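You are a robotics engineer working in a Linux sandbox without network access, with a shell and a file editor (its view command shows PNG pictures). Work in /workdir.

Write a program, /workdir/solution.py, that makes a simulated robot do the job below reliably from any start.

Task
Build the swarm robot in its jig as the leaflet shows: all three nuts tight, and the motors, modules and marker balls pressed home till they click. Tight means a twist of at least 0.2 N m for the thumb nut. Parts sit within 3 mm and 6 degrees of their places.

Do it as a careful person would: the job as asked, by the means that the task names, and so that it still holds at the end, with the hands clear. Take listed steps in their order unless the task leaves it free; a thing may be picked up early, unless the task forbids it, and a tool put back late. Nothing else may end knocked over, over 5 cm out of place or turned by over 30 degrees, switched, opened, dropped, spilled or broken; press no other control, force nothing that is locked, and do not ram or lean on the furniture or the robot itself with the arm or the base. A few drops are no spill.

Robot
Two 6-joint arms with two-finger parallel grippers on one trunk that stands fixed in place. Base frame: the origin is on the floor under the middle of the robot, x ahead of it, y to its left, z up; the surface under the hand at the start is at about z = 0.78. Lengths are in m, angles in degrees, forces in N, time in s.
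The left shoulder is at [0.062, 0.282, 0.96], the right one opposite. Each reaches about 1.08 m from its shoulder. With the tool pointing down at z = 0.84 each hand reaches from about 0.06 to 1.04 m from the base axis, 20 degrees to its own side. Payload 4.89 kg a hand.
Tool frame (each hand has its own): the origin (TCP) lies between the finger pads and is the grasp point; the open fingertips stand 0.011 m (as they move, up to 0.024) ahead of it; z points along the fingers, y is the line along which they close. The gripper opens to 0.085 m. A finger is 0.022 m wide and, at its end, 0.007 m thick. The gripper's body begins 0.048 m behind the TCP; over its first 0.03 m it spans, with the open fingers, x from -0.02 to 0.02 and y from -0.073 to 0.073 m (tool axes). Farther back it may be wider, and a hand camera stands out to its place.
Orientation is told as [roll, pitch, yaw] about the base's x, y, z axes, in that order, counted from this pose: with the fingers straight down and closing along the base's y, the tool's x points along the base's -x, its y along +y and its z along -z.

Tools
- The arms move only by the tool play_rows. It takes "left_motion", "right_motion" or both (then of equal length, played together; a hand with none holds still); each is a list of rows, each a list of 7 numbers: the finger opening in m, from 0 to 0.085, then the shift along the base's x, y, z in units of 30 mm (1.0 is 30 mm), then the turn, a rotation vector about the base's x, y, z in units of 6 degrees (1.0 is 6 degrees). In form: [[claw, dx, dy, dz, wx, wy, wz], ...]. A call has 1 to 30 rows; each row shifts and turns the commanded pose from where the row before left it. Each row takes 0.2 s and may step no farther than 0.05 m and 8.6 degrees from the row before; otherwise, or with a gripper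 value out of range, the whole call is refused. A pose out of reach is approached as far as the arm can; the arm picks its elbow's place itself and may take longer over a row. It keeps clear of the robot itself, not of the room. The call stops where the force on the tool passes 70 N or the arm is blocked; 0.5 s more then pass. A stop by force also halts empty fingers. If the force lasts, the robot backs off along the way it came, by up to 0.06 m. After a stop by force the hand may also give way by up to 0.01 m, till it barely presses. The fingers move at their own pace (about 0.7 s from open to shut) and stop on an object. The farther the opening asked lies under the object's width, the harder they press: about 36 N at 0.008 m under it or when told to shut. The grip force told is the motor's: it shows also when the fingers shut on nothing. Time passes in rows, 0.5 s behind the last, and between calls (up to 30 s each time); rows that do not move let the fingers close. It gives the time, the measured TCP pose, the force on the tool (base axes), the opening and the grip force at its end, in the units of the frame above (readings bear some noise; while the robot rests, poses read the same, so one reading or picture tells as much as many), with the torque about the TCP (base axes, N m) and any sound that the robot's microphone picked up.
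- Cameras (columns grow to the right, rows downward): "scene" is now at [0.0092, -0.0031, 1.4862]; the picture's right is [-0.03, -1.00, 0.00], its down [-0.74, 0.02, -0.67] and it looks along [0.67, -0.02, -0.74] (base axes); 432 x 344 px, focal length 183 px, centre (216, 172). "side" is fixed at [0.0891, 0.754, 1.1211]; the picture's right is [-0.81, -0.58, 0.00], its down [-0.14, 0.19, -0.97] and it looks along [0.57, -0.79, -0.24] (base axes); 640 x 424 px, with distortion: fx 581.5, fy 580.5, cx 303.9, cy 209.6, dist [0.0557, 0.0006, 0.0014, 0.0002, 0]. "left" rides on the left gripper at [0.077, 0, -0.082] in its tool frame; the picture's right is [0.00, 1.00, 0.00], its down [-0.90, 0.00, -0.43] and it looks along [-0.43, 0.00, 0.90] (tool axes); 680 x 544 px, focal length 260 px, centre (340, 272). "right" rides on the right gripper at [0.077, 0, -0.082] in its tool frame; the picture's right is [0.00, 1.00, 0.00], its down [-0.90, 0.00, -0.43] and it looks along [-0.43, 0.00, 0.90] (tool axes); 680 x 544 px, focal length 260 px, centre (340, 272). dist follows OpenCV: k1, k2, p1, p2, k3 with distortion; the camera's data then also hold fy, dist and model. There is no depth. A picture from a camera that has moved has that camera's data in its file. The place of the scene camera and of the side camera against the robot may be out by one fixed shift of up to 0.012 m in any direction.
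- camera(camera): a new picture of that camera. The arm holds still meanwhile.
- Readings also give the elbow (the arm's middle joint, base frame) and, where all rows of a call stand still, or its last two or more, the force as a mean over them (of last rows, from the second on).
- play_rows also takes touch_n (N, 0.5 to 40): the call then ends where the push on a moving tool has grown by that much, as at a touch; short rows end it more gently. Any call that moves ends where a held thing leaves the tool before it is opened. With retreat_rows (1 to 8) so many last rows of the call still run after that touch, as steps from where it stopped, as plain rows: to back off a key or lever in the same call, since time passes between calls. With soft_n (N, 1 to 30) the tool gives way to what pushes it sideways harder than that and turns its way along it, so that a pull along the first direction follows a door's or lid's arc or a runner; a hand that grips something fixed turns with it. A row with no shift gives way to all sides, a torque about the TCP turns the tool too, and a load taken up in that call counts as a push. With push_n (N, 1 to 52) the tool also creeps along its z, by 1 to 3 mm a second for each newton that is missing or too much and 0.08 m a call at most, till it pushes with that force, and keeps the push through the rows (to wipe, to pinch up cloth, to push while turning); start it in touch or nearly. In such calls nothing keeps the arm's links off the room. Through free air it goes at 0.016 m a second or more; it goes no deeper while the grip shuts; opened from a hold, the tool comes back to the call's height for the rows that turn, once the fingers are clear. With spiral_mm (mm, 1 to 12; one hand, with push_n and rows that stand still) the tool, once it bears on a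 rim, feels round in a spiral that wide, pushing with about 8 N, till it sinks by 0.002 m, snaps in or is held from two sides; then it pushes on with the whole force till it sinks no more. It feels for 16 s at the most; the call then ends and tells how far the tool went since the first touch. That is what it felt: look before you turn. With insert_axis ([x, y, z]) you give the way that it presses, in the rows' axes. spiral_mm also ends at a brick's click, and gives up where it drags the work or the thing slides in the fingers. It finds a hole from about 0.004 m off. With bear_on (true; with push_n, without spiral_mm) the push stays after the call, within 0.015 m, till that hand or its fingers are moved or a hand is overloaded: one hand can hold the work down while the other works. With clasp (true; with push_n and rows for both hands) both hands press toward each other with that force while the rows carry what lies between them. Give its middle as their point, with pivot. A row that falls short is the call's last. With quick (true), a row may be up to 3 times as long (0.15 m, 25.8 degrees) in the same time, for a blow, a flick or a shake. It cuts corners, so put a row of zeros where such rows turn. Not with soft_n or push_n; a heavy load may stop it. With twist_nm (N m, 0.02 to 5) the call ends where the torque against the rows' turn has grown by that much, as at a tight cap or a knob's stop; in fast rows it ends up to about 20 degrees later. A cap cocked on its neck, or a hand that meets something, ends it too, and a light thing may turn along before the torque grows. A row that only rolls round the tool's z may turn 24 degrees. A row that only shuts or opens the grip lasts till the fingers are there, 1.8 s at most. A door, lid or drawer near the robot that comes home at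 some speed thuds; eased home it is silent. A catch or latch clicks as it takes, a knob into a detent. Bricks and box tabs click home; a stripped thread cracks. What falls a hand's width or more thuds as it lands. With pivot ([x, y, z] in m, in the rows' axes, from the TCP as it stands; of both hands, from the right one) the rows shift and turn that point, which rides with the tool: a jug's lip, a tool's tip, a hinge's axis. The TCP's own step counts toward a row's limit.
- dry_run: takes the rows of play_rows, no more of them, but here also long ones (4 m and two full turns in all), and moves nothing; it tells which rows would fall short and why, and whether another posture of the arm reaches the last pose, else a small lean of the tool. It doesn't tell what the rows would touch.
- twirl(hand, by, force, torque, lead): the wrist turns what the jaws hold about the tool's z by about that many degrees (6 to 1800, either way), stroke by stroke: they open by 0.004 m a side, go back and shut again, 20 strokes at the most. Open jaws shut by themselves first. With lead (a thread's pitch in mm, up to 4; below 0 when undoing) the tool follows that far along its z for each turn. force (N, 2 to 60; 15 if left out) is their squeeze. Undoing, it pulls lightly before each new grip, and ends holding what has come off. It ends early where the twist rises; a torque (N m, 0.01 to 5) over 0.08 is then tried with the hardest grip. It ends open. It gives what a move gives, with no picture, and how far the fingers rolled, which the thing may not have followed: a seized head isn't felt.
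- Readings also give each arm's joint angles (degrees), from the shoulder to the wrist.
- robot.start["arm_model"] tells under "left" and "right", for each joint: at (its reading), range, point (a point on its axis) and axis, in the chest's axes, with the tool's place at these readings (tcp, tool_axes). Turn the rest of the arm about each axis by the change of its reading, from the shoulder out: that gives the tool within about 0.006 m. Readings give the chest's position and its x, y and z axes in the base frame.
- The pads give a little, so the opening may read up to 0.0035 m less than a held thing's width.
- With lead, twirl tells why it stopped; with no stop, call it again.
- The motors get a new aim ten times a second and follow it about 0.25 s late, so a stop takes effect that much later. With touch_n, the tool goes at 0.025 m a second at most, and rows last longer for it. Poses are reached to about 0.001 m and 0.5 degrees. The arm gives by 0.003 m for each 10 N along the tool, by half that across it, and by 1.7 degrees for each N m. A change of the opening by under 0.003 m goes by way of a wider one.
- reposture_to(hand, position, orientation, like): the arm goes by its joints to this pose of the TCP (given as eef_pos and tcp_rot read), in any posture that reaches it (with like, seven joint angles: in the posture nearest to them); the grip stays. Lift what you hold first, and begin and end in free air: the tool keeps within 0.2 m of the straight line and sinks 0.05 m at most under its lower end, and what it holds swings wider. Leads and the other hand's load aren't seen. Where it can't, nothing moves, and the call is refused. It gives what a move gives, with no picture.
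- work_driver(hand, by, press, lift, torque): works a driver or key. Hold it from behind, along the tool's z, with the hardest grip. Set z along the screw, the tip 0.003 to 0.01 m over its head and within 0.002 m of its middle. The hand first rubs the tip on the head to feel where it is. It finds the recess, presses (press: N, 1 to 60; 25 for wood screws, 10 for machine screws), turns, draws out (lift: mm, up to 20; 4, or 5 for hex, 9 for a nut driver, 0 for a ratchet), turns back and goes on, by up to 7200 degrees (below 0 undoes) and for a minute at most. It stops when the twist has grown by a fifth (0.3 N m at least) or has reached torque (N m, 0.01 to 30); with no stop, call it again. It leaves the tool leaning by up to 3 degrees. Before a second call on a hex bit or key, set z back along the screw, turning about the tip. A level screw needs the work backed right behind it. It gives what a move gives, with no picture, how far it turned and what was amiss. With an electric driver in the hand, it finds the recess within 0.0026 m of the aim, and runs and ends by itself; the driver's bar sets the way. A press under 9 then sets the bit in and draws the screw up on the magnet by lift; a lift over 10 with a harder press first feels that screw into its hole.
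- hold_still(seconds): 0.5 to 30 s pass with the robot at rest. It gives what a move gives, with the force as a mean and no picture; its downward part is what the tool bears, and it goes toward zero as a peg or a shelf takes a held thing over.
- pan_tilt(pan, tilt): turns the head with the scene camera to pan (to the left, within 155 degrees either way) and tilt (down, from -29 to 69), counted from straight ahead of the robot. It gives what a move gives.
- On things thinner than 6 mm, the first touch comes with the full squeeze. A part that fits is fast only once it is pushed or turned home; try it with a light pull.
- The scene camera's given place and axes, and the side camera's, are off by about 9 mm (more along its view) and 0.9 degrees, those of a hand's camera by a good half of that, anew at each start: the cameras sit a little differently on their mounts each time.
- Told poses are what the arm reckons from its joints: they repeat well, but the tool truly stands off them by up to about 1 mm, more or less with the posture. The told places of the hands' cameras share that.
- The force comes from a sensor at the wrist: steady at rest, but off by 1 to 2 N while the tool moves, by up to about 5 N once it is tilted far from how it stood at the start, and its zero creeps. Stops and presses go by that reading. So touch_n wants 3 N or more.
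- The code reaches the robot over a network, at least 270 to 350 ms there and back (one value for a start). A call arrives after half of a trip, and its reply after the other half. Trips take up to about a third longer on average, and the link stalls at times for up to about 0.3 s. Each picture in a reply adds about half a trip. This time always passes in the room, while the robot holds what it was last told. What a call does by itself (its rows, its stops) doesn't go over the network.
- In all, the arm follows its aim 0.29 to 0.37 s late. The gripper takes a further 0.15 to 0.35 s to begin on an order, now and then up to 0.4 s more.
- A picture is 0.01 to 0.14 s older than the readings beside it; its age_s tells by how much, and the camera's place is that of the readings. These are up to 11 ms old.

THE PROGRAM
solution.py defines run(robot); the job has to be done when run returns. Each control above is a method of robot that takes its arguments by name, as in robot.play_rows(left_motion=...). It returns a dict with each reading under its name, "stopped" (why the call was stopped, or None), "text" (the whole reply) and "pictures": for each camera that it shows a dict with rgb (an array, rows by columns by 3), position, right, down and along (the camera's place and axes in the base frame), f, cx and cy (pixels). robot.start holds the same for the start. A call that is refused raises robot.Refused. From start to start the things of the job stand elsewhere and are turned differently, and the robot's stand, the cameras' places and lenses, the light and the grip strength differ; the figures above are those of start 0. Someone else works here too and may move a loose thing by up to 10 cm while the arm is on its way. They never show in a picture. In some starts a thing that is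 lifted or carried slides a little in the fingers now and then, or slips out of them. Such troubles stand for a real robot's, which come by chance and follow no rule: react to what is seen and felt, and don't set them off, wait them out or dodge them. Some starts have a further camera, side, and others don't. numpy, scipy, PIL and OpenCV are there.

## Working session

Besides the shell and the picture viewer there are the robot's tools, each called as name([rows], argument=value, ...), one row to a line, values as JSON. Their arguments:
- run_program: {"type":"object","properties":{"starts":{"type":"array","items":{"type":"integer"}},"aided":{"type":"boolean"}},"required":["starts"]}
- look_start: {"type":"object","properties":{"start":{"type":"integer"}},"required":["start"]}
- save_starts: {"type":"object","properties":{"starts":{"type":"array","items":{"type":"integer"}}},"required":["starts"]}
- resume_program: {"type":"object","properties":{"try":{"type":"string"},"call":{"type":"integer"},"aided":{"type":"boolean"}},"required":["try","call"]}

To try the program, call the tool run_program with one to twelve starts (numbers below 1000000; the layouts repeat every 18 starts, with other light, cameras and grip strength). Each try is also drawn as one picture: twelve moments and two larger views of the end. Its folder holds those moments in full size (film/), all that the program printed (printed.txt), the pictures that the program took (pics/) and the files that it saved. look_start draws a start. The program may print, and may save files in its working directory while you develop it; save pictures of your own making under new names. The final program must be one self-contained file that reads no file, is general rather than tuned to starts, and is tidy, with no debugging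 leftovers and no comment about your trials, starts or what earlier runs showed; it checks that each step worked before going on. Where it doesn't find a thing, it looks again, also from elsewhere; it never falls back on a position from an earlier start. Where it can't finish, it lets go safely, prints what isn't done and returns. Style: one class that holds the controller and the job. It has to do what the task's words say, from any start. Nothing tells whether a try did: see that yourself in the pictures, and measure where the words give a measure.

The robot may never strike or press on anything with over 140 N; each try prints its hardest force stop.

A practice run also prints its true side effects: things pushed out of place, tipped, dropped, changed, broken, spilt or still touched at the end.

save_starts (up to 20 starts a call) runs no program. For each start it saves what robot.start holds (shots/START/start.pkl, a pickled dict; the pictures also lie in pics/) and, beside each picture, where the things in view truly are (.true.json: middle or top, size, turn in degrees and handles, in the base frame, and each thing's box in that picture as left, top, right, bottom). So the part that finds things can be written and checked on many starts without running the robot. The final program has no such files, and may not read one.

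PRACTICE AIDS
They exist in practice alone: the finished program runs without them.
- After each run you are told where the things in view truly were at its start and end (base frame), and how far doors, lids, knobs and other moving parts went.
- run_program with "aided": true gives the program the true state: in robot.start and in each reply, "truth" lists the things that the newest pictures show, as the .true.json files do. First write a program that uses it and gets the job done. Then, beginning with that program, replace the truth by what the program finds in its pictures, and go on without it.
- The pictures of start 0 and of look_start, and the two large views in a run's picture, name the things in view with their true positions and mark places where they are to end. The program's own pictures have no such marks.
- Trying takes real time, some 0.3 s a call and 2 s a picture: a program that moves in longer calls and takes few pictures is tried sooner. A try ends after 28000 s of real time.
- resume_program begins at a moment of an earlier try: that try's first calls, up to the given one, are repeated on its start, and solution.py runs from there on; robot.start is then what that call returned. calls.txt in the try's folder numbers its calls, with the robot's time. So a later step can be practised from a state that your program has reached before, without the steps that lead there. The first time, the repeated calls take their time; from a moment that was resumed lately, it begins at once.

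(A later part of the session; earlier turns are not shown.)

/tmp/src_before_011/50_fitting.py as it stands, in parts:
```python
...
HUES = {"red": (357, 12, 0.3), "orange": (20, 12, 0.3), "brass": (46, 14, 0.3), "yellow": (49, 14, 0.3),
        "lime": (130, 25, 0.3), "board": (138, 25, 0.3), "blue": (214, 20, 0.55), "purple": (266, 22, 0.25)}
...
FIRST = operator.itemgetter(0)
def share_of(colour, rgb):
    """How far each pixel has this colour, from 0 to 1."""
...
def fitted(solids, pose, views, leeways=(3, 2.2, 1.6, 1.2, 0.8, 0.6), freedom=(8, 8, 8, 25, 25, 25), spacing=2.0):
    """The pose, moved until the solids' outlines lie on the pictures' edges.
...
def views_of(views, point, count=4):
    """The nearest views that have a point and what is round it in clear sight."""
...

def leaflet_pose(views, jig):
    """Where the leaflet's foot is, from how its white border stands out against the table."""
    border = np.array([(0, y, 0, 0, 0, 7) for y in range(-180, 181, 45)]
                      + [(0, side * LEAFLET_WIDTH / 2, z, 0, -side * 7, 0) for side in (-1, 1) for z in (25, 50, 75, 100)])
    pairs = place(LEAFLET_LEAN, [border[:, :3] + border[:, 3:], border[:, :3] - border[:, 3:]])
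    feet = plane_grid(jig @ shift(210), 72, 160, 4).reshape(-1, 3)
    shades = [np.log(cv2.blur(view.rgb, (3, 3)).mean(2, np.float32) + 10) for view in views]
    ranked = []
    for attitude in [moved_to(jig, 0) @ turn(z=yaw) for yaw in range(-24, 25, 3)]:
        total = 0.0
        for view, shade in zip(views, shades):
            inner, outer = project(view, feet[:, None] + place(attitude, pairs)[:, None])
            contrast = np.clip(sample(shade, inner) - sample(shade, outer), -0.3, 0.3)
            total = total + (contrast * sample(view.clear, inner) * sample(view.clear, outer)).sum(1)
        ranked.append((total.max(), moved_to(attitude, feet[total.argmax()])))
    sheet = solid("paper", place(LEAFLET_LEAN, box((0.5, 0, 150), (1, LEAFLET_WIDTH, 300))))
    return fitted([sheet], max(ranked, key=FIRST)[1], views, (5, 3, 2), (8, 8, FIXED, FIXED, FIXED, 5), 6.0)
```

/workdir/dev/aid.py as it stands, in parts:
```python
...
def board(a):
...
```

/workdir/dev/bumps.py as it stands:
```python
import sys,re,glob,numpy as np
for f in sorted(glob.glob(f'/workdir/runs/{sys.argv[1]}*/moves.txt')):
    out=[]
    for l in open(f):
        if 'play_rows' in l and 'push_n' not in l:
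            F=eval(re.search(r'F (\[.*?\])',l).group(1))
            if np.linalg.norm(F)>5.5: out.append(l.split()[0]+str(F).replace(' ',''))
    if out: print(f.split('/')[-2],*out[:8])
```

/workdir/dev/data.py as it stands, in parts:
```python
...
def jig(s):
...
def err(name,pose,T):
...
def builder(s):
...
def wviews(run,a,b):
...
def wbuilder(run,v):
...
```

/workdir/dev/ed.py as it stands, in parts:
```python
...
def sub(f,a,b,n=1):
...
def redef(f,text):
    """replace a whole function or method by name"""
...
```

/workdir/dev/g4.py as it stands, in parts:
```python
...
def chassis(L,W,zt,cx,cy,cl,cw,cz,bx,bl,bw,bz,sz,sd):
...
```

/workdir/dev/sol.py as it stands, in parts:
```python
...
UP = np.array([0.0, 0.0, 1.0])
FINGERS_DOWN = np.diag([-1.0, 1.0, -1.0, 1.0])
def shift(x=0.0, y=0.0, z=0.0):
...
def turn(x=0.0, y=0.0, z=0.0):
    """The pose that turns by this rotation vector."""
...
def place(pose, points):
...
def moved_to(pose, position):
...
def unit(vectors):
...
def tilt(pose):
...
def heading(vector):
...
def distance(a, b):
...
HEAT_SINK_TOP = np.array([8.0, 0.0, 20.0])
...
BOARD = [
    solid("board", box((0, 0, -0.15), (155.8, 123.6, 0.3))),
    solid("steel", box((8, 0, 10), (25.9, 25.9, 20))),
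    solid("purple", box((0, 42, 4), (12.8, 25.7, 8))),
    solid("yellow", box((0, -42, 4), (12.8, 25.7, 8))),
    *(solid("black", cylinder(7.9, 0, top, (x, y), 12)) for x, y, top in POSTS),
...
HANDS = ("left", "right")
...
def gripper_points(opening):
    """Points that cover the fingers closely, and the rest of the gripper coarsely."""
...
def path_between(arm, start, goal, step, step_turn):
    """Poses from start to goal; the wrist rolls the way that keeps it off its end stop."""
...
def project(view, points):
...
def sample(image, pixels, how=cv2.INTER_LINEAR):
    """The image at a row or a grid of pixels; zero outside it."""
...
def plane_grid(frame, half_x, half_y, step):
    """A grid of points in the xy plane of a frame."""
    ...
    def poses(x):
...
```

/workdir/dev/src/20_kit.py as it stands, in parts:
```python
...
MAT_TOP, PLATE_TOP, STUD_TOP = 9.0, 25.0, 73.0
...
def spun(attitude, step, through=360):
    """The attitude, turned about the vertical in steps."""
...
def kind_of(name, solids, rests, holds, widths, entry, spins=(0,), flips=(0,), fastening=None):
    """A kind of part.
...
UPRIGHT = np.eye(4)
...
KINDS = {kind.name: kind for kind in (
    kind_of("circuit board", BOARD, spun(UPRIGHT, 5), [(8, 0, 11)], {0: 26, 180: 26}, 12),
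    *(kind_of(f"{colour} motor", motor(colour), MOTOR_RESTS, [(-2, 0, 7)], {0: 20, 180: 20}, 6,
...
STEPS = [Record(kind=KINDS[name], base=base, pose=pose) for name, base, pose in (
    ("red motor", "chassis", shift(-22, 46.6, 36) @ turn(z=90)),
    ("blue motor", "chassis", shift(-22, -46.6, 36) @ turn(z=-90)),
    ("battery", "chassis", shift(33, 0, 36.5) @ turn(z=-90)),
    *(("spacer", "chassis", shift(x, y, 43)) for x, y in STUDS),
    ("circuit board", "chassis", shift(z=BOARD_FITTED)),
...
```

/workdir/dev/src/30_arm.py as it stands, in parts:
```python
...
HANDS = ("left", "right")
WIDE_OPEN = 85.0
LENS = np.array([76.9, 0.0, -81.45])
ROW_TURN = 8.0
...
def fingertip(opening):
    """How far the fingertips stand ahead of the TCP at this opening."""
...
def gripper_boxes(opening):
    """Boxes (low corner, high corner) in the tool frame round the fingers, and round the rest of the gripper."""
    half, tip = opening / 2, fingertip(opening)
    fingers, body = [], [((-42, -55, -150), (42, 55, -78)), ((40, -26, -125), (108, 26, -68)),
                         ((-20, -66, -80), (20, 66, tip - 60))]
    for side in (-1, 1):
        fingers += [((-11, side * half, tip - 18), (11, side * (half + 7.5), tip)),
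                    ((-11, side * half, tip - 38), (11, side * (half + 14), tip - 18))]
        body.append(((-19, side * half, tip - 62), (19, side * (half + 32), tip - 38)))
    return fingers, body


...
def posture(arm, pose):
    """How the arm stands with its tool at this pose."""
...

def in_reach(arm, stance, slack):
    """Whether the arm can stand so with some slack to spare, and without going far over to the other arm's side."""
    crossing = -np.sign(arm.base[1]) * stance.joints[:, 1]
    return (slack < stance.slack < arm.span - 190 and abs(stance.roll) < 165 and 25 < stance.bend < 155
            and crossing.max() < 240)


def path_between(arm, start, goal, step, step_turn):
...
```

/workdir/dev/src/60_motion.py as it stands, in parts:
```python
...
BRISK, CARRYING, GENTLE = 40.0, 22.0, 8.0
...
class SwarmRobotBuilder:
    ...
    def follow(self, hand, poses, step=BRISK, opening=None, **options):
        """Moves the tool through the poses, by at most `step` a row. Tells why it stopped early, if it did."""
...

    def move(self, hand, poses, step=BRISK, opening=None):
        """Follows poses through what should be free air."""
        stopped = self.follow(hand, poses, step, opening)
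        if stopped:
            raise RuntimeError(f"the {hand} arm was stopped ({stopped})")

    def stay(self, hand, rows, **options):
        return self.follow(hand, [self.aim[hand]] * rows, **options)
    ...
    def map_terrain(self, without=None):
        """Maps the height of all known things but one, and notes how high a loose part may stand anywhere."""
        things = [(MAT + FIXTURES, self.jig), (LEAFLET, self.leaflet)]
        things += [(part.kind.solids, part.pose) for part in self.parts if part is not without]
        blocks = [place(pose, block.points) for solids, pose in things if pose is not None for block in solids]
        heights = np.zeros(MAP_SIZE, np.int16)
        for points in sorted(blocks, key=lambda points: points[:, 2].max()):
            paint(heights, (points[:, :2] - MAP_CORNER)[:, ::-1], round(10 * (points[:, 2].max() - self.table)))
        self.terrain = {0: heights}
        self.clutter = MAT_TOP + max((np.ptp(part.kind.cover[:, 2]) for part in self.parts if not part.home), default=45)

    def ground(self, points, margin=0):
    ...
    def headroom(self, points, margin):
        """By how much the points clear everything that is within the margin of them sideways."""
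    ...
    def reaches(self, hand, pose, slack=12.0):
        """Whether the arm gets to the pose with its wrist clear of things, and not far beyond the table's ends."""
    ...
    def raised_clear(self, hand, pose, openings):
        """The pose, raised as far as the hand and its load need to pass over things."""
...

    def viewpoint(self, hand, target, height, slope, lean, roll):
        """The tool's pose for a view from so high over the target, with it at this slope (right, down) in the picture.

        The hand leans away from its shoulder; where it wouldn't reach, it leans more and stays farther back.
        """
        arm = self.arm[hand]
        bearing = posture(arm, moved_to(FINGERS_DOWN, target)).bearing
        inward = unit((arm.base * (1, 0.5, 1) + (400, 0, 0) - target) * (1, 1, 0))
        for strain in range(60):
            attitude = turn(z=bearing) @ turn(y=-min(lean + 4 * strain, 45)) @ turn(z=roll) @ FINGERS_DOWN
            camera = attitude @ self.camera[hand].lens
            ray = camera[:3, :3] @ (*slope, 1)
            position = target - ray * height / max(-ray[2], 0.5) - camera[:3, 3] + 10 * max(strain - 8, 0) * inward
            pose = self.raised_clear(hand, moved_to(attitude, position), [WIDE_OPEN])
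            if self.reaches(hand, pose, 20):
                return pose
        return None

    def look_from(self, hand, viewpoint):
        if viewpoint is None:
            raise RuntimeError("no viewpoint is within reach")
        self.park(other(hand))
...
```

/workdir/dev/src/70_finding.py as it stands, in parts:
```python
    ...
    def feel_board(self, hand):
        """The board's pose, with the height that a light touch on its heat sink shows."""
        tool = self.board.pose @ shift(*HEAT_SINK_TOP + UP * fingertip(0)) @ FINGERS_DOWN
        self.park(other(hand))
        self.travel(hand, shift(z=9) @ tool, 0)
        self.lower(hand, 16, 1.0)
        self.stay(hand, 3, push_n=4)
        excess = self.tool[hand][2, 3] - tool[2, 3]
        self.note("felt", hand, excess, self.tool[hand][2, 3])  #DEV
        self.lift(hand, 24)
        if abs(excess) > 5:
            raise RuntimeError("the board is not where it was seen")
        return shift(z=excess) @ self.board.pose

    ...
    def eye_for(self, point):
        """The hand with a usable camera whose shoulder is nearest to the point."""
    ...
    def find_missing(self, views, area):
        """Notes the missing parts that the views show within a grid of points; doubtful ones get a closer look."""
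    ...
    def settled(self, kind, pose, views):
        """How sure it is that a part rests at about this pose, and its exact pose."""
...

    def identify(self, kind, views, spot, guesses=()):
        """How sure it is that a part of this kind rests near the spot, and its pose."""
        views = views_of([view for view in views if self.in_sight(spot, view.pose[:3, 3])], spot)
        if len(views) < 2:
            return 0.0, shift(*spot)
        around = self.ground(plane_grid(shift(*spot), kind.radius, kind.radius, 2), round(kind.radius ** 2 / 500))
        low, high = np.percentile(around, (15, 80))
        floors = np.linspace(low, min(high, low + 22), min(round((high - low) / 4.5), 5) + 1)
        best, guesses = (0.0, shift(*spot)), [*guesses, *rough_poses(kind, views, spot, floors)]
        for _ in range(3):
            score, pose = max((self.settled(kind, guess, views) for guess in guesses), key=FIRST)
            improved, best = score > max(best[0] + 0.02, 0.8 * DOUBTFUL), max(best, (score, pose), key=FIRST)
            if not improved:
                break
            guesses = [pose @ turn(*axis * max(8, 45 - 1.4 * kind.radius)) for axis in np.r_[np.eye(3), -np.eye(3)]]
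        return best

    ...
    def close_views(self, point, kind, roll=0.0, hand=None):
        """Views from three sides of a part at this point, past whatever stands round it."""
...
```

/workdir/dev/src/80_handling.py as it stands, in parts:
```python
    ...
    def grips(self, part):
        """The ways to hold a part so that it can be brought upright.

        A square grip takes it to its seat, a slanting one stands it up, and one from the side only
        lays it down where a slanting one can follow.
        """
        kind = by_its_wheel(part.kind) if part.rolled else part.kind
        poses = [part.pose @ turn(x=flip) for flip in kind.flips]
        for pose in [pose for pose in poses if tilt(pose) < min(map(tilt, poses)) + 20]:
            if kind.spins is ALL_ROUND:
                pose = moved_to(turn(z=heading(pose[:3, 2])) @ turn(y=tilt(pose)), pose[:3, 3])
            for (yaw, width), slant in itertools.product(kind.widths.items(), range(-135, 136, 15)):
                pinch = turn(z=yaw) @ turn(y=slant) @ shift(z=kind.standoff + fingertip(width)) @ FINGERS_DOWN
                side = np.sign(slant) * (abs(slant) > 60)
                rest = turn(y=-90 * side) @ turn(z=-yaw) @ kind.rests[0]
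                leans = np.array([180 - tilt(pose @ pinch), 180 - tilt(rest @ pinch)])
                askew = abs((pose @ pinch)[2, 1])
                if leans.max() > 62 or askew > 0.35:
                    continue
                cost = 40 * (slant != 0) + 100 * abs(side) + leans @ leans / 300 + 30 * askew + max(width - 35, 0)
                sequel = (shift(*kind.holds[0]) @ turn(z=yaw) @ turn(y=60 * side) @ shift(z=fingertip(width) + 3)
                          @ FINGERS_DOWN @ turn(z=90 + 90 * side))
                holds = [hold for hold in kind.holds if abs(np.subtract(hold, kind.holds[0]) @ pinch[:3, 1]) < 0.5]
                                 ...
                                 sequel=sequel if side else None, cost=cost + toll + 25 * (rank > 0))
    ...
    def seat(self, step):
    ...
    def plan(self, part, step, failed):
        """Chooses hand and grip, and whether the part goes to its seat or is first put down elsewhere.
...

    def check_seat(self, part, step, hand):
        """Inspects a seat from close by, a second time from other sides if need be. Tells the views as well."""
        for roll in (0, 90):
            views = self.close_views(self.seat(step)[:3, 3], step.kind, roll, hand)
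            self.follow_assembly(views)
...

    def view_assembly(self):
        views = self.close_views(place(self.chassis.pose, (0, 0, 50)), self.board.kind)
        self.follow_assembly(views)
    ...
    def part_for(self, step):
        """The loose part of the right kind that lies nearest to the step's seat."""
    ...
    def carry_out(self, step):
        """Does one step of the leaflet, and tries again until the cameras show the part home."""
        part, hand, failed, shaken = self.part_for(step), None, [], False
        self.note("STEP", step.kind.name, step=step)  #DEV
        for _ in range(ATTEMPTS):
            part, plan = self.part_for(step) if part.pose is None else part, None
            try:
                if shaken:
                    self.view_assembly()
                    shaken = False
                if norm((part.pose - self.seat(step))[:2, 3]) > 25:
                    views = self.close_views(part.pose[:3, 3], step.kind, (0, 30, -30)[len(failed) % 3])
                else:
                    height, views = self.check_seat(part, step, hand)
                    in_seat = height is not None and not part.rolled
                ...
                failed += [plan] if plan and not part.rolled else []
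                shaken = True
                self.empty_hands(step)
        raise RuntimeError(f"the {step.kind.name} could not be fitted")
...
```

View /workdir/dev/o.png

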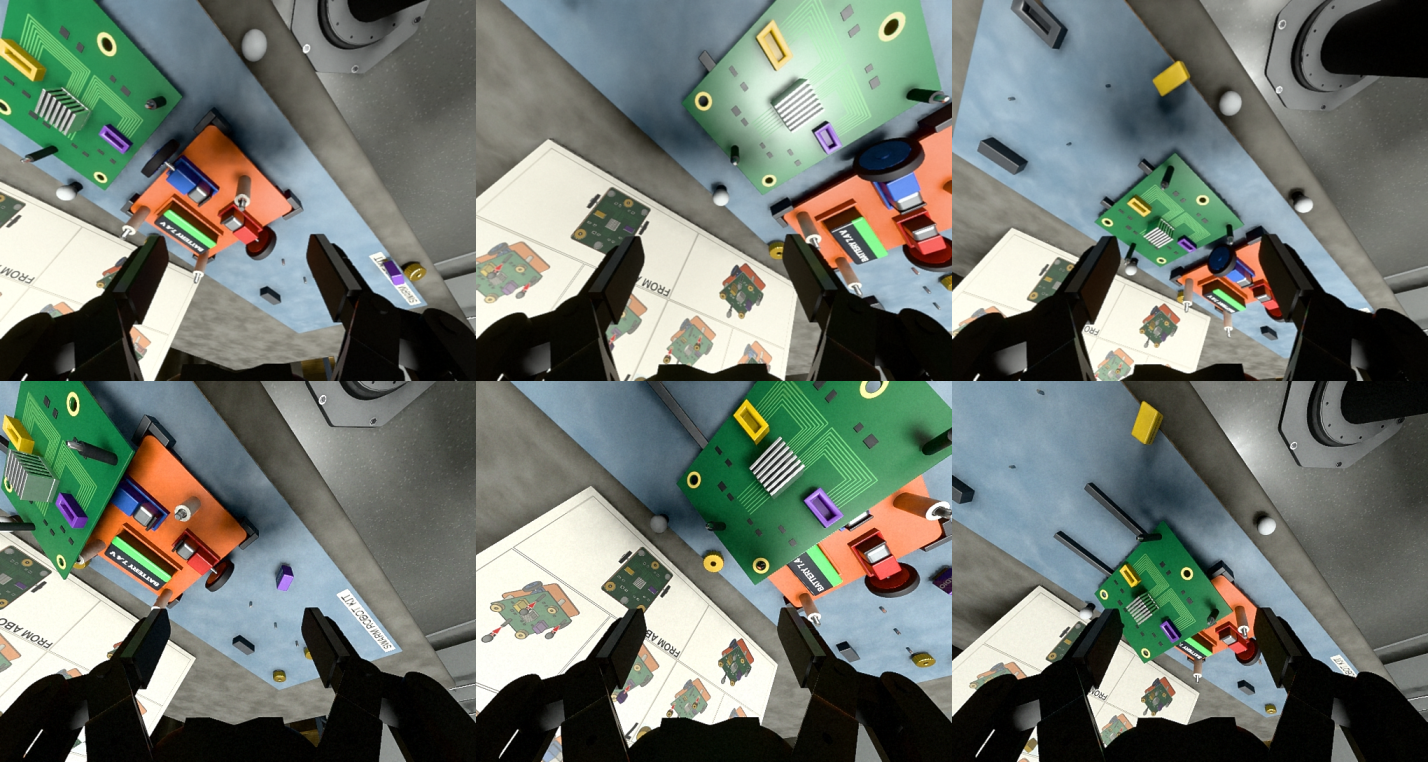

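```bash
cd /workdir && export OMP_NUM_THREADS=1 OPENBLAS_NUM_THREADS=1; for s in 38 45 53 124 132; do echo "== $s"; grep "SETBACK\|DROP\|END" runs/019_start$s/log.txt | cut -c1-70 | tr '\n' ';'; echo; grep -c STEP runs/019_start$s/log.txt; tail -10 runs/019_start$s/log.txt | grep inspect | cut -d' ' -f3-8 | tr '\n' ';'; echo; done; grep -B4 -A3 "no longer" runs/019_start38/log.txt | cut -c1-120; python3 dev/bumps.py 019 | head -20; python3 dev/stats.py 019 | head -50
```

```text
== 38
129 SETBACK it is no longer where it was;152 DROP blue motor (42.9 -217.2 78.8);153 SETBACK it slipped out of the fingers;175 SETBACK it is no longer where it was;281 DROP spacer (-79.6 71.4 70.0);282 SETBACK it slipped out of the fingers;496 DROP radio module (50.7 100.7 99.7);497 SETBACK it slipped out of the fingers;672 END t=1773 real=1498 cpu=92 mem=205;
15
[0.55 0.16] (0.1 -0.4 0.2) 0.03;[0.60 0.16] (-0.1 -0.4 0.6) 0.02;[0.58 0.31] (0.1 -0.5 0.2) 0.04;[0.55 0.24] (-0.2 -0.3 0.6) 0.17;[0.60 0.21] (0.2 -0.4 0.1) 0.19;[0.47 0.31] (0.2 -0.1 0.4) 0.12;[0.47 0.16] (0.3 -0.1 0.8) 0.11;[0.49 0.26] (0.0 -0.1 1.2) 0.13;
== 45
510 END t=1458 real=1274 cpu=83 mem=205;
15
[0.54 0.26] (-0.5 0.6 0.2) 0.11;[0.57 0.14] (0.0 0.5 0.2) 0.02;[0.52 0.16] (-0.3 0.2 0.5) 0.01;[0.56 0.14] (0.1 -0.3 0.2) 0.11;[0.54 0.43] (0.0 -0.3 0.4) 0.22;[0.44 0.19] (0.0 0.0 0.6) 0.08;[0.44 0.15] (0.1 0.2 0.6) 0.10;[0.53 0.28] (0.3 0.1 0.5) 0.08;
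== 53
101 DROP red motor (-35.6 93.5 79.9);102 SETBACK it slipped out of the fingers;152 SETBACK it does not click this side up;277 DROP spacer (27.9 39.0 103.6);278 SETBACK it slipped out of the fingers;635 END t=1705 real=1438 cpu=88 mem=206;
15
[0.59 0.30] (0.1 0.0 0.1) 0.04;[0.53 0.23] (-0.3 0.2 0.2) 0.10;[0.58 0.19] (-0.2 -0.2 0.6) 0.02;[0.59 0.24] (0.0 -0.4 0.5) 0.30;[0.60 0.24] (0.2 -0.3 0.2) 0.26;[0.45 0.30] (-0.1 -0.2 1.1) 0.24;[0.48 0.14] (0.1 -0.1 0.7) 0.28;[0.48 0.30] (0.4 -0.3 0.2) 0.34;
== 124
258 DROP spacer (-48.8 252.2 70.2);259 SETBACK it slipped out of the fingers;390 DROP thumb nut (18.8 2.3 112.3);391 SETBACK it slipped out of the fingers;630 END t=1781 real=1478 cpu=93 mem=205;
15
[0.53 0.16] (-0.1 0.5 0.5) 0.02;[0.58 0.30] (-0.2 0.3 0.0) 0.12;[0.56 0.28] (-0.3 0.2 0.2) 0.05;[0.55 0.16] (-0.1 0.4 0.2) 0.23;[0.52 0.48] (-0.2 0.6 0.4) 0.29;[0.51 0.34] (0.2 0.2 0.7) 0.26;[0.43 0.17] (-0.1 0.1 0.8) 0.16;[0.45 0.20] (0.0 0.2 0.9) 0.16;
== 132
101 DROP red motor (56.9 264.4 75.9);102 SETBACK it slipped out of the fingers;128 SETBACK it does not click this side up;178 SETBACK it does not click this side up;229 SETBACK it does not click this side up;583 DROP sensor module (-11.8 -85.4 101.7);584 SETBACK it slipped out of the fingers;696 DROP marker ball (-28.8 -281.4 55.8);697 SETBACK it slipped out of the fingers;745 END t=1947 real=1572 cpu=80 mem=205;
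15
[0.52 0.21] (-0.5 -0.4 0.5) 0.02;[0.54 0.26] (-1.0 0.2 0.4) 0.07;[0.54 0.24] (-0.3 0.1 -0.0) 0.04;[0.52 0.16] (-0.2 -0.5 0.7) 0.17;[0.55 0.26] (-0.3 0.4 0.4) 0.26;[0.40 0.22] (-0.5 -0.3 1.0) 0.23;[0.40 0.19] (0.1 -0.1 1.0) 0.20;[0.45 0.27] (-0.1 -0.4 0.9) 0.23;
120 STEP blue motor t=225 cpu=41
127 locate 0.60 blue motor at (108.9 -395.1 19.6) err (0.7 0.3 -1.3) tilt 3/3
127 plan right cost 5.11 0.67 lean 3 roll 98 spread 16 0
129 last look 0.14 (-0.4 -0.7 -0.0) err (0.2 -0.4 -1.3) tilt 3/3
129 SETBACK it is no longer where it was
137 refit 0.64 (-0.3 -0.0 0.2 -0.0) err (0.9 0.5 -0.5) tilt 0/0
144 locate 0.57 blue motor at (109.0 -395.3 19.7) err (0.7 0.1 -1.2) tilt 3/3
144 plan right cost 6.41 0.96 lean 3 roll -81 spread 16 0
--
167 stock 0.60 blue motor at (66.9 -248.8 30.4) err (1.3 0.5 -0.6) tilt 1/1
173 locate 0.59 blue motor at (66.9 -248.7 30.2) err (1.3 0.6 -0.8) tilt 1/1
173 plan right cost 4.59 0.51 lean 1 roll 87 spread 16 0
175 last look 0.18 (-0.7 -0.9 -0.0) err (0.7 -0.3 -0.8) tilt 1/1
175 SETBACK it is no longer where it was
183 refit 0.66 (-0.1 0.2 0.1 -0.0) err (0.9 0.7 -0.6) tilt 0/0
190 locate 0.58 blue motor at (66.7 -248.8 30.2) err (1.1 0.4 -0.7) tilt 1/1
190 plan right cost 6.35 0.57 lean 1 roll -93 spread 16 0
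                motor            battery          spacer           board            nut              module           ball             
in hand exy     0.1/0.6/1.5      0.5/0.8/1.0      0.1/0.7/1.6      0.2/0.5/0.7      0.1/0.7/1.6      0.2/0.6/1.2      0.1/0.7/1.1      
in hand ez      -2.2/-1.1/-0.2   -1.3/-0.8/-0.6   -1.8/-0.7/0.1    -1.1/-0.8/-0.6   -1.7/-0.6/0.7    -1.6/-1.0/-0.2   -1.3/-0.7/0.2    
in hand score   0.00/0.00/0.00   0.00/0.00/0.00   0.00/0.00/0.00   0.00/0.00/0.00   0.00/0.00/0.00   0.00/0.00/0.00   0.00/0.00/0.00   
inspect score   0.41/0.56/0.60   0.73/0.77/0.79   0.47/0.57/0.66   0.63/0.67/0.69   0.52/0.56/0.60   0.49/0.56/0.60   0.40/0.51/0.60   
inspect tilt    0.0/0.2/0.3      0.2/0.5/0.9      0.0/0.1/0.2      0.1/0.2/0.3      0.0/0.1/0.1      0.1/0.3/0.4      0.0/0.1/0.3      
inspect xy      0.0/0.1/0.2      0.4/0.6/1.7      0.2/0.4/0.7      0.2/0.5/1.0      0.1/0.4/0.8      0.1/0.3/0.7      0.0/0.3/1.0      
inspect z       0.0/0.4/0.7      -0.1/0.3/0.6     -0.1/0.2/0.5     -0.7/-0.6/-0.4   -0.1/0.2/0.5     0.3/0.5/0.8      0.0/0.6/1.3      
last height     -2.9/0.2/0.7     0.3/0.6/1.1      -1.9/0.2/1.3     -0.6/-0.2/0.3    5.4/6.2/7.0      -2.5/-0.2/0.6    0.2/0.7/1.3      
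last look exy   0.1/0.7/1.7      0.2/0.6/0.9      0.1/0.6/1.4      0.1/0.4/0.8      0.1/0.5/1.0      0.1/0.6/1.3      0.1/0.6/1.0      
last look score 0.14/0.58/0.66   0.44/0.65/0.73   0.32/0.51/0.79   0.59/0.65/0.67   0.32/0.48/0.66   0.43/0.60/0.76   0.22/0.50/0.72   
locate exy      0.2/0.7/1.4      0.3/0.7/1.1      0.0/0.6/1.3      0.2/0.5/0.9      0.1/0.5/1.2      0.2/0.5/1.3      0.1/0.5/1.1      
locate ez       -1.7/-0.7/-0.1   -1.6/-1.0/-0.5   -1.4/-0.8/0.3    -1.7/-1.2/-0.9   -1.9/-0.6/0.4    -1.2/-0.8/-0.3   -0.4/-0.2/0.4    
locate score    0.52/0.60/0.66   0.57/0.69/0.76   0.43/0.56/0.74   0.63/0.68/0.70   0.38/0.59/0.65   0.43/0.60/0.71   0.48/0.54/0.59   
refit exy       0.1/0.7/7.0      0.0/0.4/1.2      0.1/0.6/1.4      0.1/0.9/1.6      0.1/0.5/1.3      0.1/0.5/1.1      0.1/0.6/1.1      
refit ez        -1.7/-1.1/-0.4   -1.7/-1.1/-0.5   -1.8/-1.0/-0.1   -1.2/-0.6/-0.1   -1.9/-1.1/-0.6   -2.0/-1.1/-0.5   -2.1/-1.2/-0.8   
refit score     0.05/0.60/0.71   0.59/0.65/0.72   0.42/0.66/0.74   0.50/0.57/0.61   0.59/0.63/0.72   0.58/0.66/0.70   0.55/0.67/0.72   
```

```bash
cd /workdir && grep -B3 -A4 "refit 0.[0-3]" runs/019_start*/log.txt | cut -c10-140 | head -50; grep -B3 -A3 "height -2" runs/019_start*/log.txt | cut -c10-140 | uniq | head -30
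```

```text
start132/log.txt-304 height -0.78 snap
start132/log.txt-304 height -0.78 snap
start132/log.txt-313 refit 0.42 (-0.0 1.0 -0.2 -0.0) err (0.3 0.7 -1.5) tilt 0/0
start132/log.txt:313 refit 0.05 (-4.0 -5.7 0.1 -18.5) err (-3.7 -6.0 -1.2) tilt 0/0
start132/log.txt:313 refit 0.13 (-1.9 -2.9 -0.3 -5.7) err (-1.6 -3.3 -1.6) tilt 0/0
start132/log.txt-313 refit 0.42 (-0.0 1.0 -0.3 -0.0) err (0.2 0.7 -1.6) tilt 0/0
start132/log.txt:313 refit 0.18 (-1.7 -2.1 -0.4 5.2) err (-1.4 -2.5 -1.7) tilt 0/0
start132/log.txt:313 refit 0.06 (-3.5 -4.9 0.1 20.0) err (-3.2 -5.2 -1.1) tilt 0/0
start132/log.txt-313 inspect [0.43 0.11] (0.2 0.1 0.4) 0.09 err (0.5 0.5 -1.2) tilt 0/0
start132/log.txt-313 STEP battery t=636 cpu=44
start132/log.txt-320 locate 0.70 battery at (-16.6 170.3 19.0) err (0.1 -0.6 -1.6) tilt 0/0
start132/log.txt-320 plan left cost 26.32 18.06 lean 0 roll -111 spread 16 0
start38/log.txt-199 refit 0.67 (0.5 0.2 -0.4 -0.1) err (1.4 0.9 -1.0) tilt 0/0
start38/log.txt-200 lined up (-0.3 -1.4 -0.1 -0.2 -0.4 0.1)
start38/log.txt-200 height 10.90 
start38/log.txt:202 height -2.90 snap
start38/log.txt-212 refit 0.62 (-0.3 -0.3 0.2 0.2) err (1.1 0.6 -0.9) tilt 0/0
start38/log.txt-212 inspect [0.53 0.16] (-0.0 -0.0 0.1) 0.20 err (0.3 0.3 -0.8) tilt 0/0
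start38/log.txt-212 STEP battery t=409 cpu=51

start38/log.txt-524 refit 0.62 (0.0 -0.2 -0.2 0.2) err (1.1 0.2 -1.1) tilt 0/0
start38/log.txt-525 lined up (0.8 -0.2 0.4 0.1 -0.0 -0.2)
start38/log.txt-525 height 11.41 
start38/log.txt:527 height -2.09 snap
start38/log.txt-537 refit 0.63 (0.3 0.2 0.1 -0.2) err (0.3 0.4 -1.0) tilt 0/0
start38/log.txt-537 inspect [0.54 0.16] (0.2 -0.3 0.5) 0.15 err (0.7 0.2 -0.2) tilt 0/0
start38/log.txt-537 STEP sensor module t=1521 cpu=83

start38/log.txt-572 refit 0.66 (-0.2 -0.2 -0.0 -0.0) err (0.2 0.2 -1.0) tilt 0/0
start38/log.txt-573 lined up (-0.3 -0.4 -0.9 0.2 -0.0 -0.2)
start38/log.txt-573 height 10.15 
start38/log.txt:575 height -2.55 snap
start38/log.txt-585 refit 0.63 (0.2 0.2 -0.0 -0.0) err (0.3 0.4 -1.0) tilt 0/0
start38/log.txt-585 inspect [0.56 0.21] (0.0 -0.4 0.3) 0.35 err (0.1 0.1 -0.3) tilt 0/0
start38/log.txt-585 STEP marker ball t=1615 cpu=85
```

```bash
cd /workdir/dev && export OMP_NUM_THREADS=1 OPENBLAS_NUM_THREADS=1 && python3 - <<'E'
from ed import *
redef('30_arm.py','''
def in_reach(arm, stance, slack):
    """Whether the arm can stand so with some slack to spare, and clear of its own base, the trunk and the other arm."""
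    wrist, crossing = stance.joints[1], -np.sign(arm.base[1]) * stance.joints[:, 1]
    return (slack < stance.slack < arm.span - 170 and abs(stance.roll) < 165 and 34 < stance.bend < 146
            and norm((wrist - arm.base)[:2]) > 290 and wrist[0] > 230 and crossing.max() < 240)
''')
redef('60_motion.py','''
    def viewpoint(self, hand, target, height, slope, lean, roll):
        """The tool's pose for a view from so high over the target, with that at this slope (right, down) in the picture.

        The hand leans away from its shoulder. Where it wouldn't reach, it leans more for a far target and less for a
        near one, and then draws toward the middle of its range.
        """
        arm = self.arm[hand]
        upright = posture(arm, moved_to(FINGERS_DOWN, target))
        inward = unit((arm.base * (1, 0.5, 1) + (400, 0, 0) - target) * (1, 1, 0))
        for strain in range(60):
            leaning = np.clip(lean + 4 * strain * np.sign(0.6 * arm.span - upright.slack), -20, 45)
            attitude = turn(z=upright.bearing) @ turn(y=-leaning) @ turn(z=roll) @ FINGERS_DOWN
            camera = attitude @ self.camera[hand].lens
            ray = camera[:3, :3] @ (*slope, 1)
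            position = target - ray * height / max(-ray[2], 0.5) - camera[:3, 3] + 10 * max(strain - 8, 0) * inward
            pose = self.raised_clear(hand, moved_to(attitude, position), [WIDE_OPEN])
            if self.reaches(hand, pose, 20):
                return pose
        return None
''')
redef('60_motion.py','''
    def move(self, hand, poses, step=BRISK, opening=None):
        """Follows poses through what should be free air. The arm may cut a corner, as long as it arrives."""
        stopped = self.follow(hand, poses, step, opening)
        if stopped and (stopped != "out of reach" or distance(self.tool[hand], poses[-1]) > 3):
            raise RuntimeError(f"the {hand} arm was stopped ({stopped})")
''')
sub('70_finding.py','''        tool = self.board.pose @ shift(*HEAT_SINK_TOP + UP * fingertip(0)) @ FINGERS_DOWN
''','''        top = place(self.board.pose, HEAT_SINK_TOP)
        for lean in range(0, 31, 5):
            tool = (shift(*top) @ turn(z=heading(top - self.arm[hand].base)) @ turn(y=-lean)
                    @ shift(FINGER_WIDTH / 2 * (lean > 0), 0, fingertip(0)) @ FINGERS_DOWN)
            if self.reaches(hand, shift(z=40) @ tool, 5):
                break
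''')
sub('30_arm.py','WIDE_OPEN = 85.0\n','WIDE_OPEN, FINGER_WIDTH = 85.0, 22.0\n')
sub('30_arm.py','''    half, tip = opening / 2, fingertip(opening)
''','''    edge, half, tip = FINGER_WIDTH / 2, opening / 2, fingertip(opening)
''')
sub('30_arm.py','''[((-11, side * half, tip - 18), (11, side * (half + 7.5), tip)),
                    ((-11, side * half, tip - 38), (11, side * (half + 14), tip - 18))]''','''[((-edge, side * half, tip - 18), (edge, side * (half + 7.5), tip)),
                    ((-edge, side * half, tip - 38), (edge, side * (half + 14), tip - 18))]''')
sub('50_fitting.py','''def leaflet_pose(''','''def board_poses(view):
    """Poses that put the board's corners, either way round, on those of a green patch in the picture."""
    green = (cv2.blur(share_of("board", view.rgb * view.gain), (3, 3)) > 0.5).astype(np.uint8)
    model = np.array([(1, 1, 0), (1, -1, 0), (-1, -1, 0), (-1, 1, 0)]) * BOARD[0].points.max(0)
    for patch in map(cv2.convexHull, cv2.findContours(green, cv2.RETR_EXTERNAL, cv2.CHAIN_APPROX_SIMPLE)[0]):
        corners = (cv2.approxPolyDP(patch, 0.04 * cv2.arcLength(patch, True), True)[:, 0] - view.centre) / view.f
        for first in range(4 * (len(corners) == 4 and cv2.contourArea(patch) > 3000)):
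            _, spin, position = cv2.solvePnP(np.roll(model, first, 0), corners, np.eye(3), None)
            yield view.pose @ shift(*position[:, 0]) @ turn(*np.degrees(spin[:, 0]))


def colour_match(solids, pose, views):
    """How well the views show each coloured solid's hue where its top would be at this pose, from 0 to 1."""
    shares = []
    for block in (block for block in solids if block.colour in HUES):
        top = block.points[block.points[:, 2] == block.points[:, 2].max()]
        points = place(pose, 0.8 * top + 0.2 * top.mean(0))
        shares.append(share_of(block.colour, np.array([sample(view.rgb, project(view, points)) * view.gain
                                                       for view in views])).mean())
    return np.mean(shares)


def leaflet_pose(''')
E
./build.sh; cat > t29.py <<'E'
from data import *
for run,a,b in (('019_start137',290,295),('019_start147',271,276),('019_start137',296,315),('019_start147',277,296)):
    V=wviews(run,a,b); B=wbuilder(run,V[0]); B.board.pose=None; B.map_terrain(); T=[t for v in V for t in v.truth]
    t0=time.time(); G=sorted([(colour_match(BOARD,p,V),i,p) for i,v in enumerate(V) for p in board_poses(v)],key=FIRST,reverse=True); print(run,len(V),len(G),time.time()-t0)
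    for sc,i,p in G[:5]:
        t0=time.time(); W=views_of(V,p[:3,3]); q=fitted(BOARD,p,W,(8,6,4),(15,15,15,10,10,10),5.0); s,r=B.settled(B.board.kind,q,W)
        print(i,'%.2f'%sc,err('circuit board',p,T)[0],round(tilt(p)),'->','%.2f'%s,err('circuit board',r,T)[0],round(tilt(r)),'%.2f'%colour_match(BOARD,r,V),'%.1fs'%(time.time()-t0))
E
python3 t29.py
```

```text
019_start137 3 8 0.05629730224609375
2 0.33 [ 3.78  2.13 -6.66] 1 -> 0.63 [ 0.67  0.71 -1.16] 0 0.40 0.2s
2 0.07 [-5.91 15.36 -9.49] 19 -> -0.14 [-7.77 15.33 -8.11] 23 0.06 0.2s
2 0.04 [ 3.78  2.13 -6.66] 1 -> 0.42 [ 0.65  0.88 -1.32] 0 0.06 0.2s
2 0.04 [-5.91 15.36 -9.49] 19 -> -0.14 [-8.68 14.99 -7.26] 24 0.05 0.2s
1 0.03 [-235.1   197.23 -275.58] 46 -> -0.20 [-236.86  197.17 -274.54] 44 0.02 0.2s
019_start147 3 0 0.02905559539794922
019_start137 10 32 0.16307425498962402
3 0.29 [ 1.83 -1.06 -4.54] 0 -> 0.62 [ 0.47  0.9  -1.15] 0 0.34 0.3s
0 0.23 [ 3.9   0.82 -6.02] 1 -> 0.62 [ 0.47  0.9  -1.15] 0 0.34 0.3s
7 0.11 [  8.03 -12.85 -30.14] 26 -> -0.19 [  6.73 -11.09 -32.28] 25 0.13 0.2s
2 0.10 [ 22.75 -31.34 -75.43] 60 -> -0.20 [ 21.6  -31.89 -75.72] 61 0.11 0.2s
4 0.09 [ 69.    -3.87 -42.24] 43 -> -0.20 [ 69.14  -3.56 -41.89] 43 0.09 0.3s
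019_start147 10 20 0.1440277099609375
3 0.32 [ 1.42 -0.89 -3.88] 26 -> 0.64 [-0.25 -0.36 -1.06] 26 0.40 0.2s
5 0.20 [ 0.47  3.44 -6.16] 19 -> 0.64 [-0.24 -0.36 -1.07] 26 0.40 0.2s
3 0.13 [-15.57  -1.23   3.55] 34 -> -0.14 [-16.14  -1.93   4.07] 38 0.11 0.2s
7 0.09 [ 156.22   76.53 -245.45] 52 -> -0.20 [ 154.65   76.88 -244.06] 53 0.10 0.2s
5 0.09 [  9.45 -15.54 -18.48] 48 -> -0.14 [  8.75 -15.42 -14.75] 49 0.09 0.2s
```

```bash
cd /workdir/dev && export OMP_NUM_THREADS=1 OPENBLAS_NUM_THREADS=1 && python3 - <<'E'
from ed import *
sub('70_finding.py','''    def identify(self, kind, views, spot, guesses=()):
        """How sure it is that a part of this kind rests near the spot, and its pose."""
''','''    def identify_board(self, views):
        """How sure it is that the views show the board, flat or leaning on something, and its pose."""
        guesses = [pose for view in views for pose in board_poses(view)]
        found = [(0.0, self.jig)]
        for guess in sorted(guesses, key=lambda pose: colour_match(BOARD, pose, views))[-6:]:
            showing = views_of(views, guess[:3, 3])
            if len(showing) > 1:
                guess = fitted(BOARD, guess, showing, (8, 6, 4), (15, 15, 15, 10, 10, 10), 5.0)
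                found.append(self.settled(self.board.kind, guess, showing))
        return max(found, key=FIRST)

    def identify(self, kind, views, spot, guesses=()):
        """How sure it is that a part of this kind rests near the spot, and its pose."""
        if kind is self.board.kind:
            return self.identify_board(views)
''')
sub('20_kit.py','kind_of("circuit board", BOARD, spun(UPRIGHT, 5), [(8, 0, 11)], {0: 26, 180: 26}, 12),','kind_of("circuit board", BOARD, [UPRIGHT], [(8, 0, 11)], dict.fromkeys((0, 90, 180, 270), 26), 12),')
sub('80_handling.py','''                if leans.max() > 62 or askew > 0.35:
                    continue
                cost = 40 * (slant != 0) + 100 * abs(side) + leans @ leans / 300 + 30 * askew + max(width - 35, 0)
''','''                if leans.max() > 62 or askew > 0.48:
                    continue
                cost = (40 * (slant != 0) + 100 * abs(side) + leans @ leans / 300 + max(width - 35, 0)
                        + 30 * askew + 500 * (askew > 0.35))
''')
sub('60_motion.py','''        self.clutter = MAT_TOP + max((np.ptp(part.kind.cover[:, 2]) for part in self.parts if not part.home), default=45)
''','''        self.clutter = MAT_TOP + max((max(np.ptp(part.kind.cover[:, 2]), part.kind.radius * (part.pose is None))
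                                      for part in self.parts if not part.home), default=45)
''')
sub('80_handling.py','''        part, hand, failed, shaken = self.part_for(step), None, [], False
''','''        part, hand, failed, shaken = self.part_for(step), None, [], False
        rolls, roll = itertools.cycle((30, -30, 60, -60, 0)), 0
''')
sub('80_handling.py','''                if shaken:
                    self.view_assembly()
                    shaken = False
''','''                if shaken:
                    self.view_assembly(roll)
                    shaken = False
''')
sub('80_handling.py','step.kind, (0, 30, -30)[len(failed) % 3])','step.kind, roll)')
sub('80_handling.py','height, views = self.check_seat(part, step, hand)','height, views = self.check_seat(part, step, hand, roll)')
sub('80_handling.py','''                shaken = True
''','''                shaken, roll = True, next(rolls)
''')
sub('80_handling.py','def check_seat(self, part, step, hand):','def check_seat(self, part, step, hand, roll):')
sub('80_handling.py','''        for roll in (0, 90):
            views = self.close_views(self.seat(step)[:3, 3], step.kind, roll, hand)''','''        for further in (0, 90):
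            views = self.close_views(self.seat(step)[:3, 3], step.kind, roll + further, hand)''')
sub('80_handling.py','''    def view_assembly(self):
        views = self.close_views(place(self.chassis.pose, (0, 0, 50)), self.board.kind)''','''    def view_assembly(self, roll=0):
        views = self.close_views(place(self.chassis.pose, (0, 0, 50)), self.board.kind, roll)''')
E
./build.sh; cat > t30.py <<'E'
from data import *
for run,a,b in (('019_start137',290,295),('019_start147',277,293)):
    V=wviews(run,a,b); B=wbuilder(run,V[0]); B.board.pose=None; B.map_terrain(); T=[t for v in V for t in v.truth]; t0=time.time()
    B.find_missing(V,plane_grid(shift(*place(B.jig,(0,-40,25))),190,190,3)); print(err('circuit board',B.board.pose,T),time.time()-t0)
    p=B.plan(B.board,STEPS[6],[]); print(p.hand,p.cost,p.detour,p.goal,p.spread,180-tilt(p.tool),p.grip.tool[:3],time.time()-t0)
# every viewpoint that the job may ask for, over the table
for s in range(18):
    B=builder(s); B.leaflet=B.jig@shift(150); B.map_terrain(); bad=0; n=0; cut=0
    for x in (-185,-120,0,130):
        for y in range(-550,551,100):
            pt=place(B.jig,(x,y,10)); h=B.eye_for(pt); P=[B.viewpoint(h,pt,150,sl,10,0) for sl in ((-0.6,-0.3),(0.6,-0.3),(0,0.25))]
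            n+=1; bad+=any(p is None for p in P)
            if all(p is not None for p in P): cut+=min(norm((posture(B.arm[h],q).joints[1]-B.arm[h].base)[:2]) for a,b in zip(P,P[1:]) for q in path_between(B.arm[h],a,b,30,8))<275
    top=place(B.board.pose,HEAT_SINK_TOP); L=[]
    for hand in HANDS:
        for lean in range(0,31,5):
            tool=shift(*top)@turn(z=heading(top-B.arm[hand].base))@turn(y=-lean)@shift(11*(lean>0),0,fingertip(0))@FINGERS_DOWN
            if B.reaches(hand,shift(z=40)@tool,5): break
        L.append((lean,B.reaches(hand,shift(z=40)@tool,5),round(B.headroom(place(tool,gripper_points(0)[1]),4))))
    print(s,B.jig[:2,3],n,bad,cut,L)
E
python3 t30.py
```

```text
(array([ 0.67,  0.71, -1.16]), np.float64(1.0491346209810032e-05), 0) 1.2166306972503662
right 1.3716586462129192 False 0 16 1.0491346188246098e-05 [[-1.    0.    0.    8.  ]
 [ 0.    1.    0.    0.  ]
 [ 0.    0.   -1.   28.76]] 1.2873730659484863
(array([-0.24, -0.36, -1.07]), np.float64(26.40757013645937), 26) 1.5796916484832764
right 6.561180271939804 False 0 16 26.407570136459356 [[-0.   -1.    0.    8.  ]
 [-1.    0.    0.    0.  ]
 [ 0.    0.   -1.   28.76]] 1.6412687301635742
0 [680. -20.] 48 0 0 [(0, np.True_, 38), (0, np.True_, 38)]
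1 [730. -70.] 48 0 0 [(15, np.True_, 35), (0, np.True_, 38)]
2 [680.  80.] 48 0 0 [(0, np.True_, 38), (0, np.True_, 38)]
3 [630. -70.] 48 0 0 [(10, np.True_, 36), (0, np.True_, 38)]
4 [680. -20.] 48 0 0 [(0, np.True_, 38), (0, np.True_, 38)]
5 [730.  80.] 48 0 0 [(0, np.True_, 38), (0, np.True_, 38)]
6 [630.  30.] 48 0 0 [(0, np.True_, 38), (0, np.True_, 38)]
7 [630.  30.] 48 0 0 [(0, np.True_, 38), (0, np.True_, 38)]
8 [680. 130.] 48 0 0 [(0, np.True_, 38), (0, np.True_, 38)]
9 [630. -20.] 48 0 0 [(0, np.True_, 38), (0, np.True_, 38)]
10 [580.  30.] 48 0 0 [(0, np.True_, 38), (0, np.True_, 38)]
11 [530. -20.] 48 0 0 [(0, np.True_, 38), (0, np.True_, 38)]
12 [630. -20.] 48 0 0 [(0, np.True_, 38), (0, np.True_, 38)]
13 [580.  80.] 48 0 0 [(0, np.True_, 38), (0, np.True_, 38)]
14 [680.  80.] 48 0 0 [(0, np.True_, 38), (0, np.True_, 38)]
15 [680. 130.] 48 0 0 [(0, np.True_, 38), (0, np.True_, 38)]
16 [580. -70.] 48 0 0 [(10, np.True_, 36), (0, np.True_, 38)]
17 [730.  30.] 48 0 0 [(0, np.True_, 38), (0, np.True_, 38)]
```

```bash
cd /workdir/dev && cat t24.py; echo ------; head -c 900 t26.py; ls stock | head -30
```

```text
from data import *
import collections
rng=np.random.default_rng(int(sys.argv[1])); C=collections.defaultdict(lambda:[0,0,0]); bad=[]
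RESTS={'motor':[turn(y=-12),turn(y=-12),turn(y=90)],'battery':[UPRIGHT,UPRIGHT,turn(x=90),turn(x=180)],'spacer':[UPRIGHT,turn(y=90),turn(y=90)],'nut':[UPRIGHT,turn(x=180),turn(y=35),turn(y=90)],'module':[turn(x=90),turn(x=90),turn(y=90),UPRIGHT,turn(x=180)],'ball':[turn(y=80),turn(y=80),UPRIGHT]}
t0=time.time(); tm=0
runs=sorted(os.path.basename(d) for d in glob.glob('/workdir/runs/012_*'))[int(sys.argv[1])%2::2]
for run in runs:
    for f in sorted(glob.glob(f'/workdir/runs/{run}/state_*.pkl')):
        st=Record(**pickle.load(open(f,'rb'))); step=STEPS[st.step]; kn=step.kind.name.split()[-1]
        if kn=='board': continue
        b=wbuilder(run,st); part=b.part_for(step); p0=part.pose; b.map_terrain(without=part); n=0
        while n<4:
            xy=p0[:2,3]+(b.seat(step)-p0)[:2,3]*rng.uniform(.1,1)+rng.normal(0,15,2); i=rng.integers(len(RESTS[kn]))
            pose=shift(*xy,0)@turn(z=rng.uniform(0,360))@RESTS[kn][i]; c=place(pose,step.kind.cover)
            z=(b.ground(c)-c[:,2]).max()
            if z+c[:,2].min()>b.ground(pose[:3,3],-3)+0.5: continue
            n+=1; part.pose=shift(z=z)@pose; key=(kn,round(tilt(pose)),i if kn=='module' and i==2 else 0); C[key][0]+=1; t1=time.time()
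            try: C[key][2]+=b.plan(part,step,[]).grip.cost>=200
            except RuntimeError: C[key][1]+=1; bad.append((run,f,part.pose)); print(key,place(inv(b.jig),part.pose[:3,3]).round())
            tm=max(tm,time.time()-t1)
for k in sorted(C): print(k,C[k])
print(time.time()-t0,tm); pickle.dump(bad,open(f'/tmp/bad{sys.argv[1]}.pkl','wb'))
------
from data import *
R=[];G=[]
for d in glob.glob('/workdir/shots/*'):
    n=int(os.path.basename(d)); st=pickle.load(open(d+'/start.pkl','rb'))
    for h in HANDS:
        im=st['pictures'][h]['rgb']; g=im.mean(2).astype(np.float32); wb=white_balance(im)
        hp=g-cv2.medianBlur(g,3); mid=(g>40)&(g<200)
        e1=norm(np.gradient(cv2.GaussianBlur(g,(0,0),.7)),axis=0); e2=norm(np.gradient(cv2.GaussianBlur(g,(0,0),2.5)),axis=0)
        R.append((n,h,dict(burnt=burnt_share(im),dark=-np.percentile(g,85),cast=np.abs(np.log(wb)).max(),noise=np.abs(hp[mid]).mean(),blur=-np.percentile(e1,99.5)/np.percentile(e2,99.5)),im))
    v=view_from(st['pictures']['scene']); v.gain=white_balance(v.rgb)
    area=plane_grid(shift(650,0,801),350,600,5); green=cv2.GaussianBlur(sample(share_of('board',v.rgb*v.gain),project(v,area)),(0,0),9)
    T=[t for t in json.load(open(d+'/pics/000_scene.true.json'))['thistock18.pkl
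stock20.pkl
stock21.pkl
stock22.pkl
stock23.pkl
stock25.pkl
stock26.pkl
stock27.pkl
stock29.pkl
stock30.pkl
stock32.pkl
stock33.pkl
```

```bash
cd /workdir && cat > dev/final.sh <<'E'
#!/bin/bash
cd /workdir; cat dev/src/*.py > dev/sol.py; grep -v '#DEV' dev/sol.py | python3 -c "
import sys,re
s=sys.stdin.read(); s=re.sub(r'\n{4,}','\n\n\n',s); s=re.sub(r'\n+(# -{20,})',r'\n\n\n\1',s); sys.stdout.write(s)" > solution.py; python3 -m py_compile solution.py; rm -rf __pycache__; python3 dev/names.py solution.py; wc -l solution.py
E
chmod +x dev/final.sh; dev/final.sh; awk 'length>120' solution.py
```

```text
long: [173, 504, 647, 830, 856, 971, 1051, 1168]
1537 solution.py
BATTERY = [solid("lime", box((0, -11.3, 10), (71.6, 11.2, 2.4), 1)), solid("black", box((0, 0, 0), (71.8, 33.8, 22), 3))]
    """How far outside each point of an outline the nearest edge that runs along with it lies, and how distinct it is."""
                      + [(0, side * LEAFLET_WIDTH / 2, z, 0, -side * 7, 0) for side in (-1, 1) for z in (25, 50, 75, 100)])
        return shift(z=max(0, 14 - self.headroom(points, 14), self.table + self.clutter + 4 - points[:, 2].min())) @ pose
        """The tool's pose for a view from so high over the target, with that at this slope (right, down) in the picture.
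                views += [self.look_at(hand, place(self.jig, (x, side * y, 0)), height, (0, -0.2), 10, roll) for x in xs]
            if part.home or mat_moved and (MAT[0].planes @ (*place(inv(self.jig), part.pose[:3, 3])[:2], 1, 1) < 0).all():
        """The cost of having the fingers at this pose, open by `spread` more than the width; infinite if they can't be."""
```

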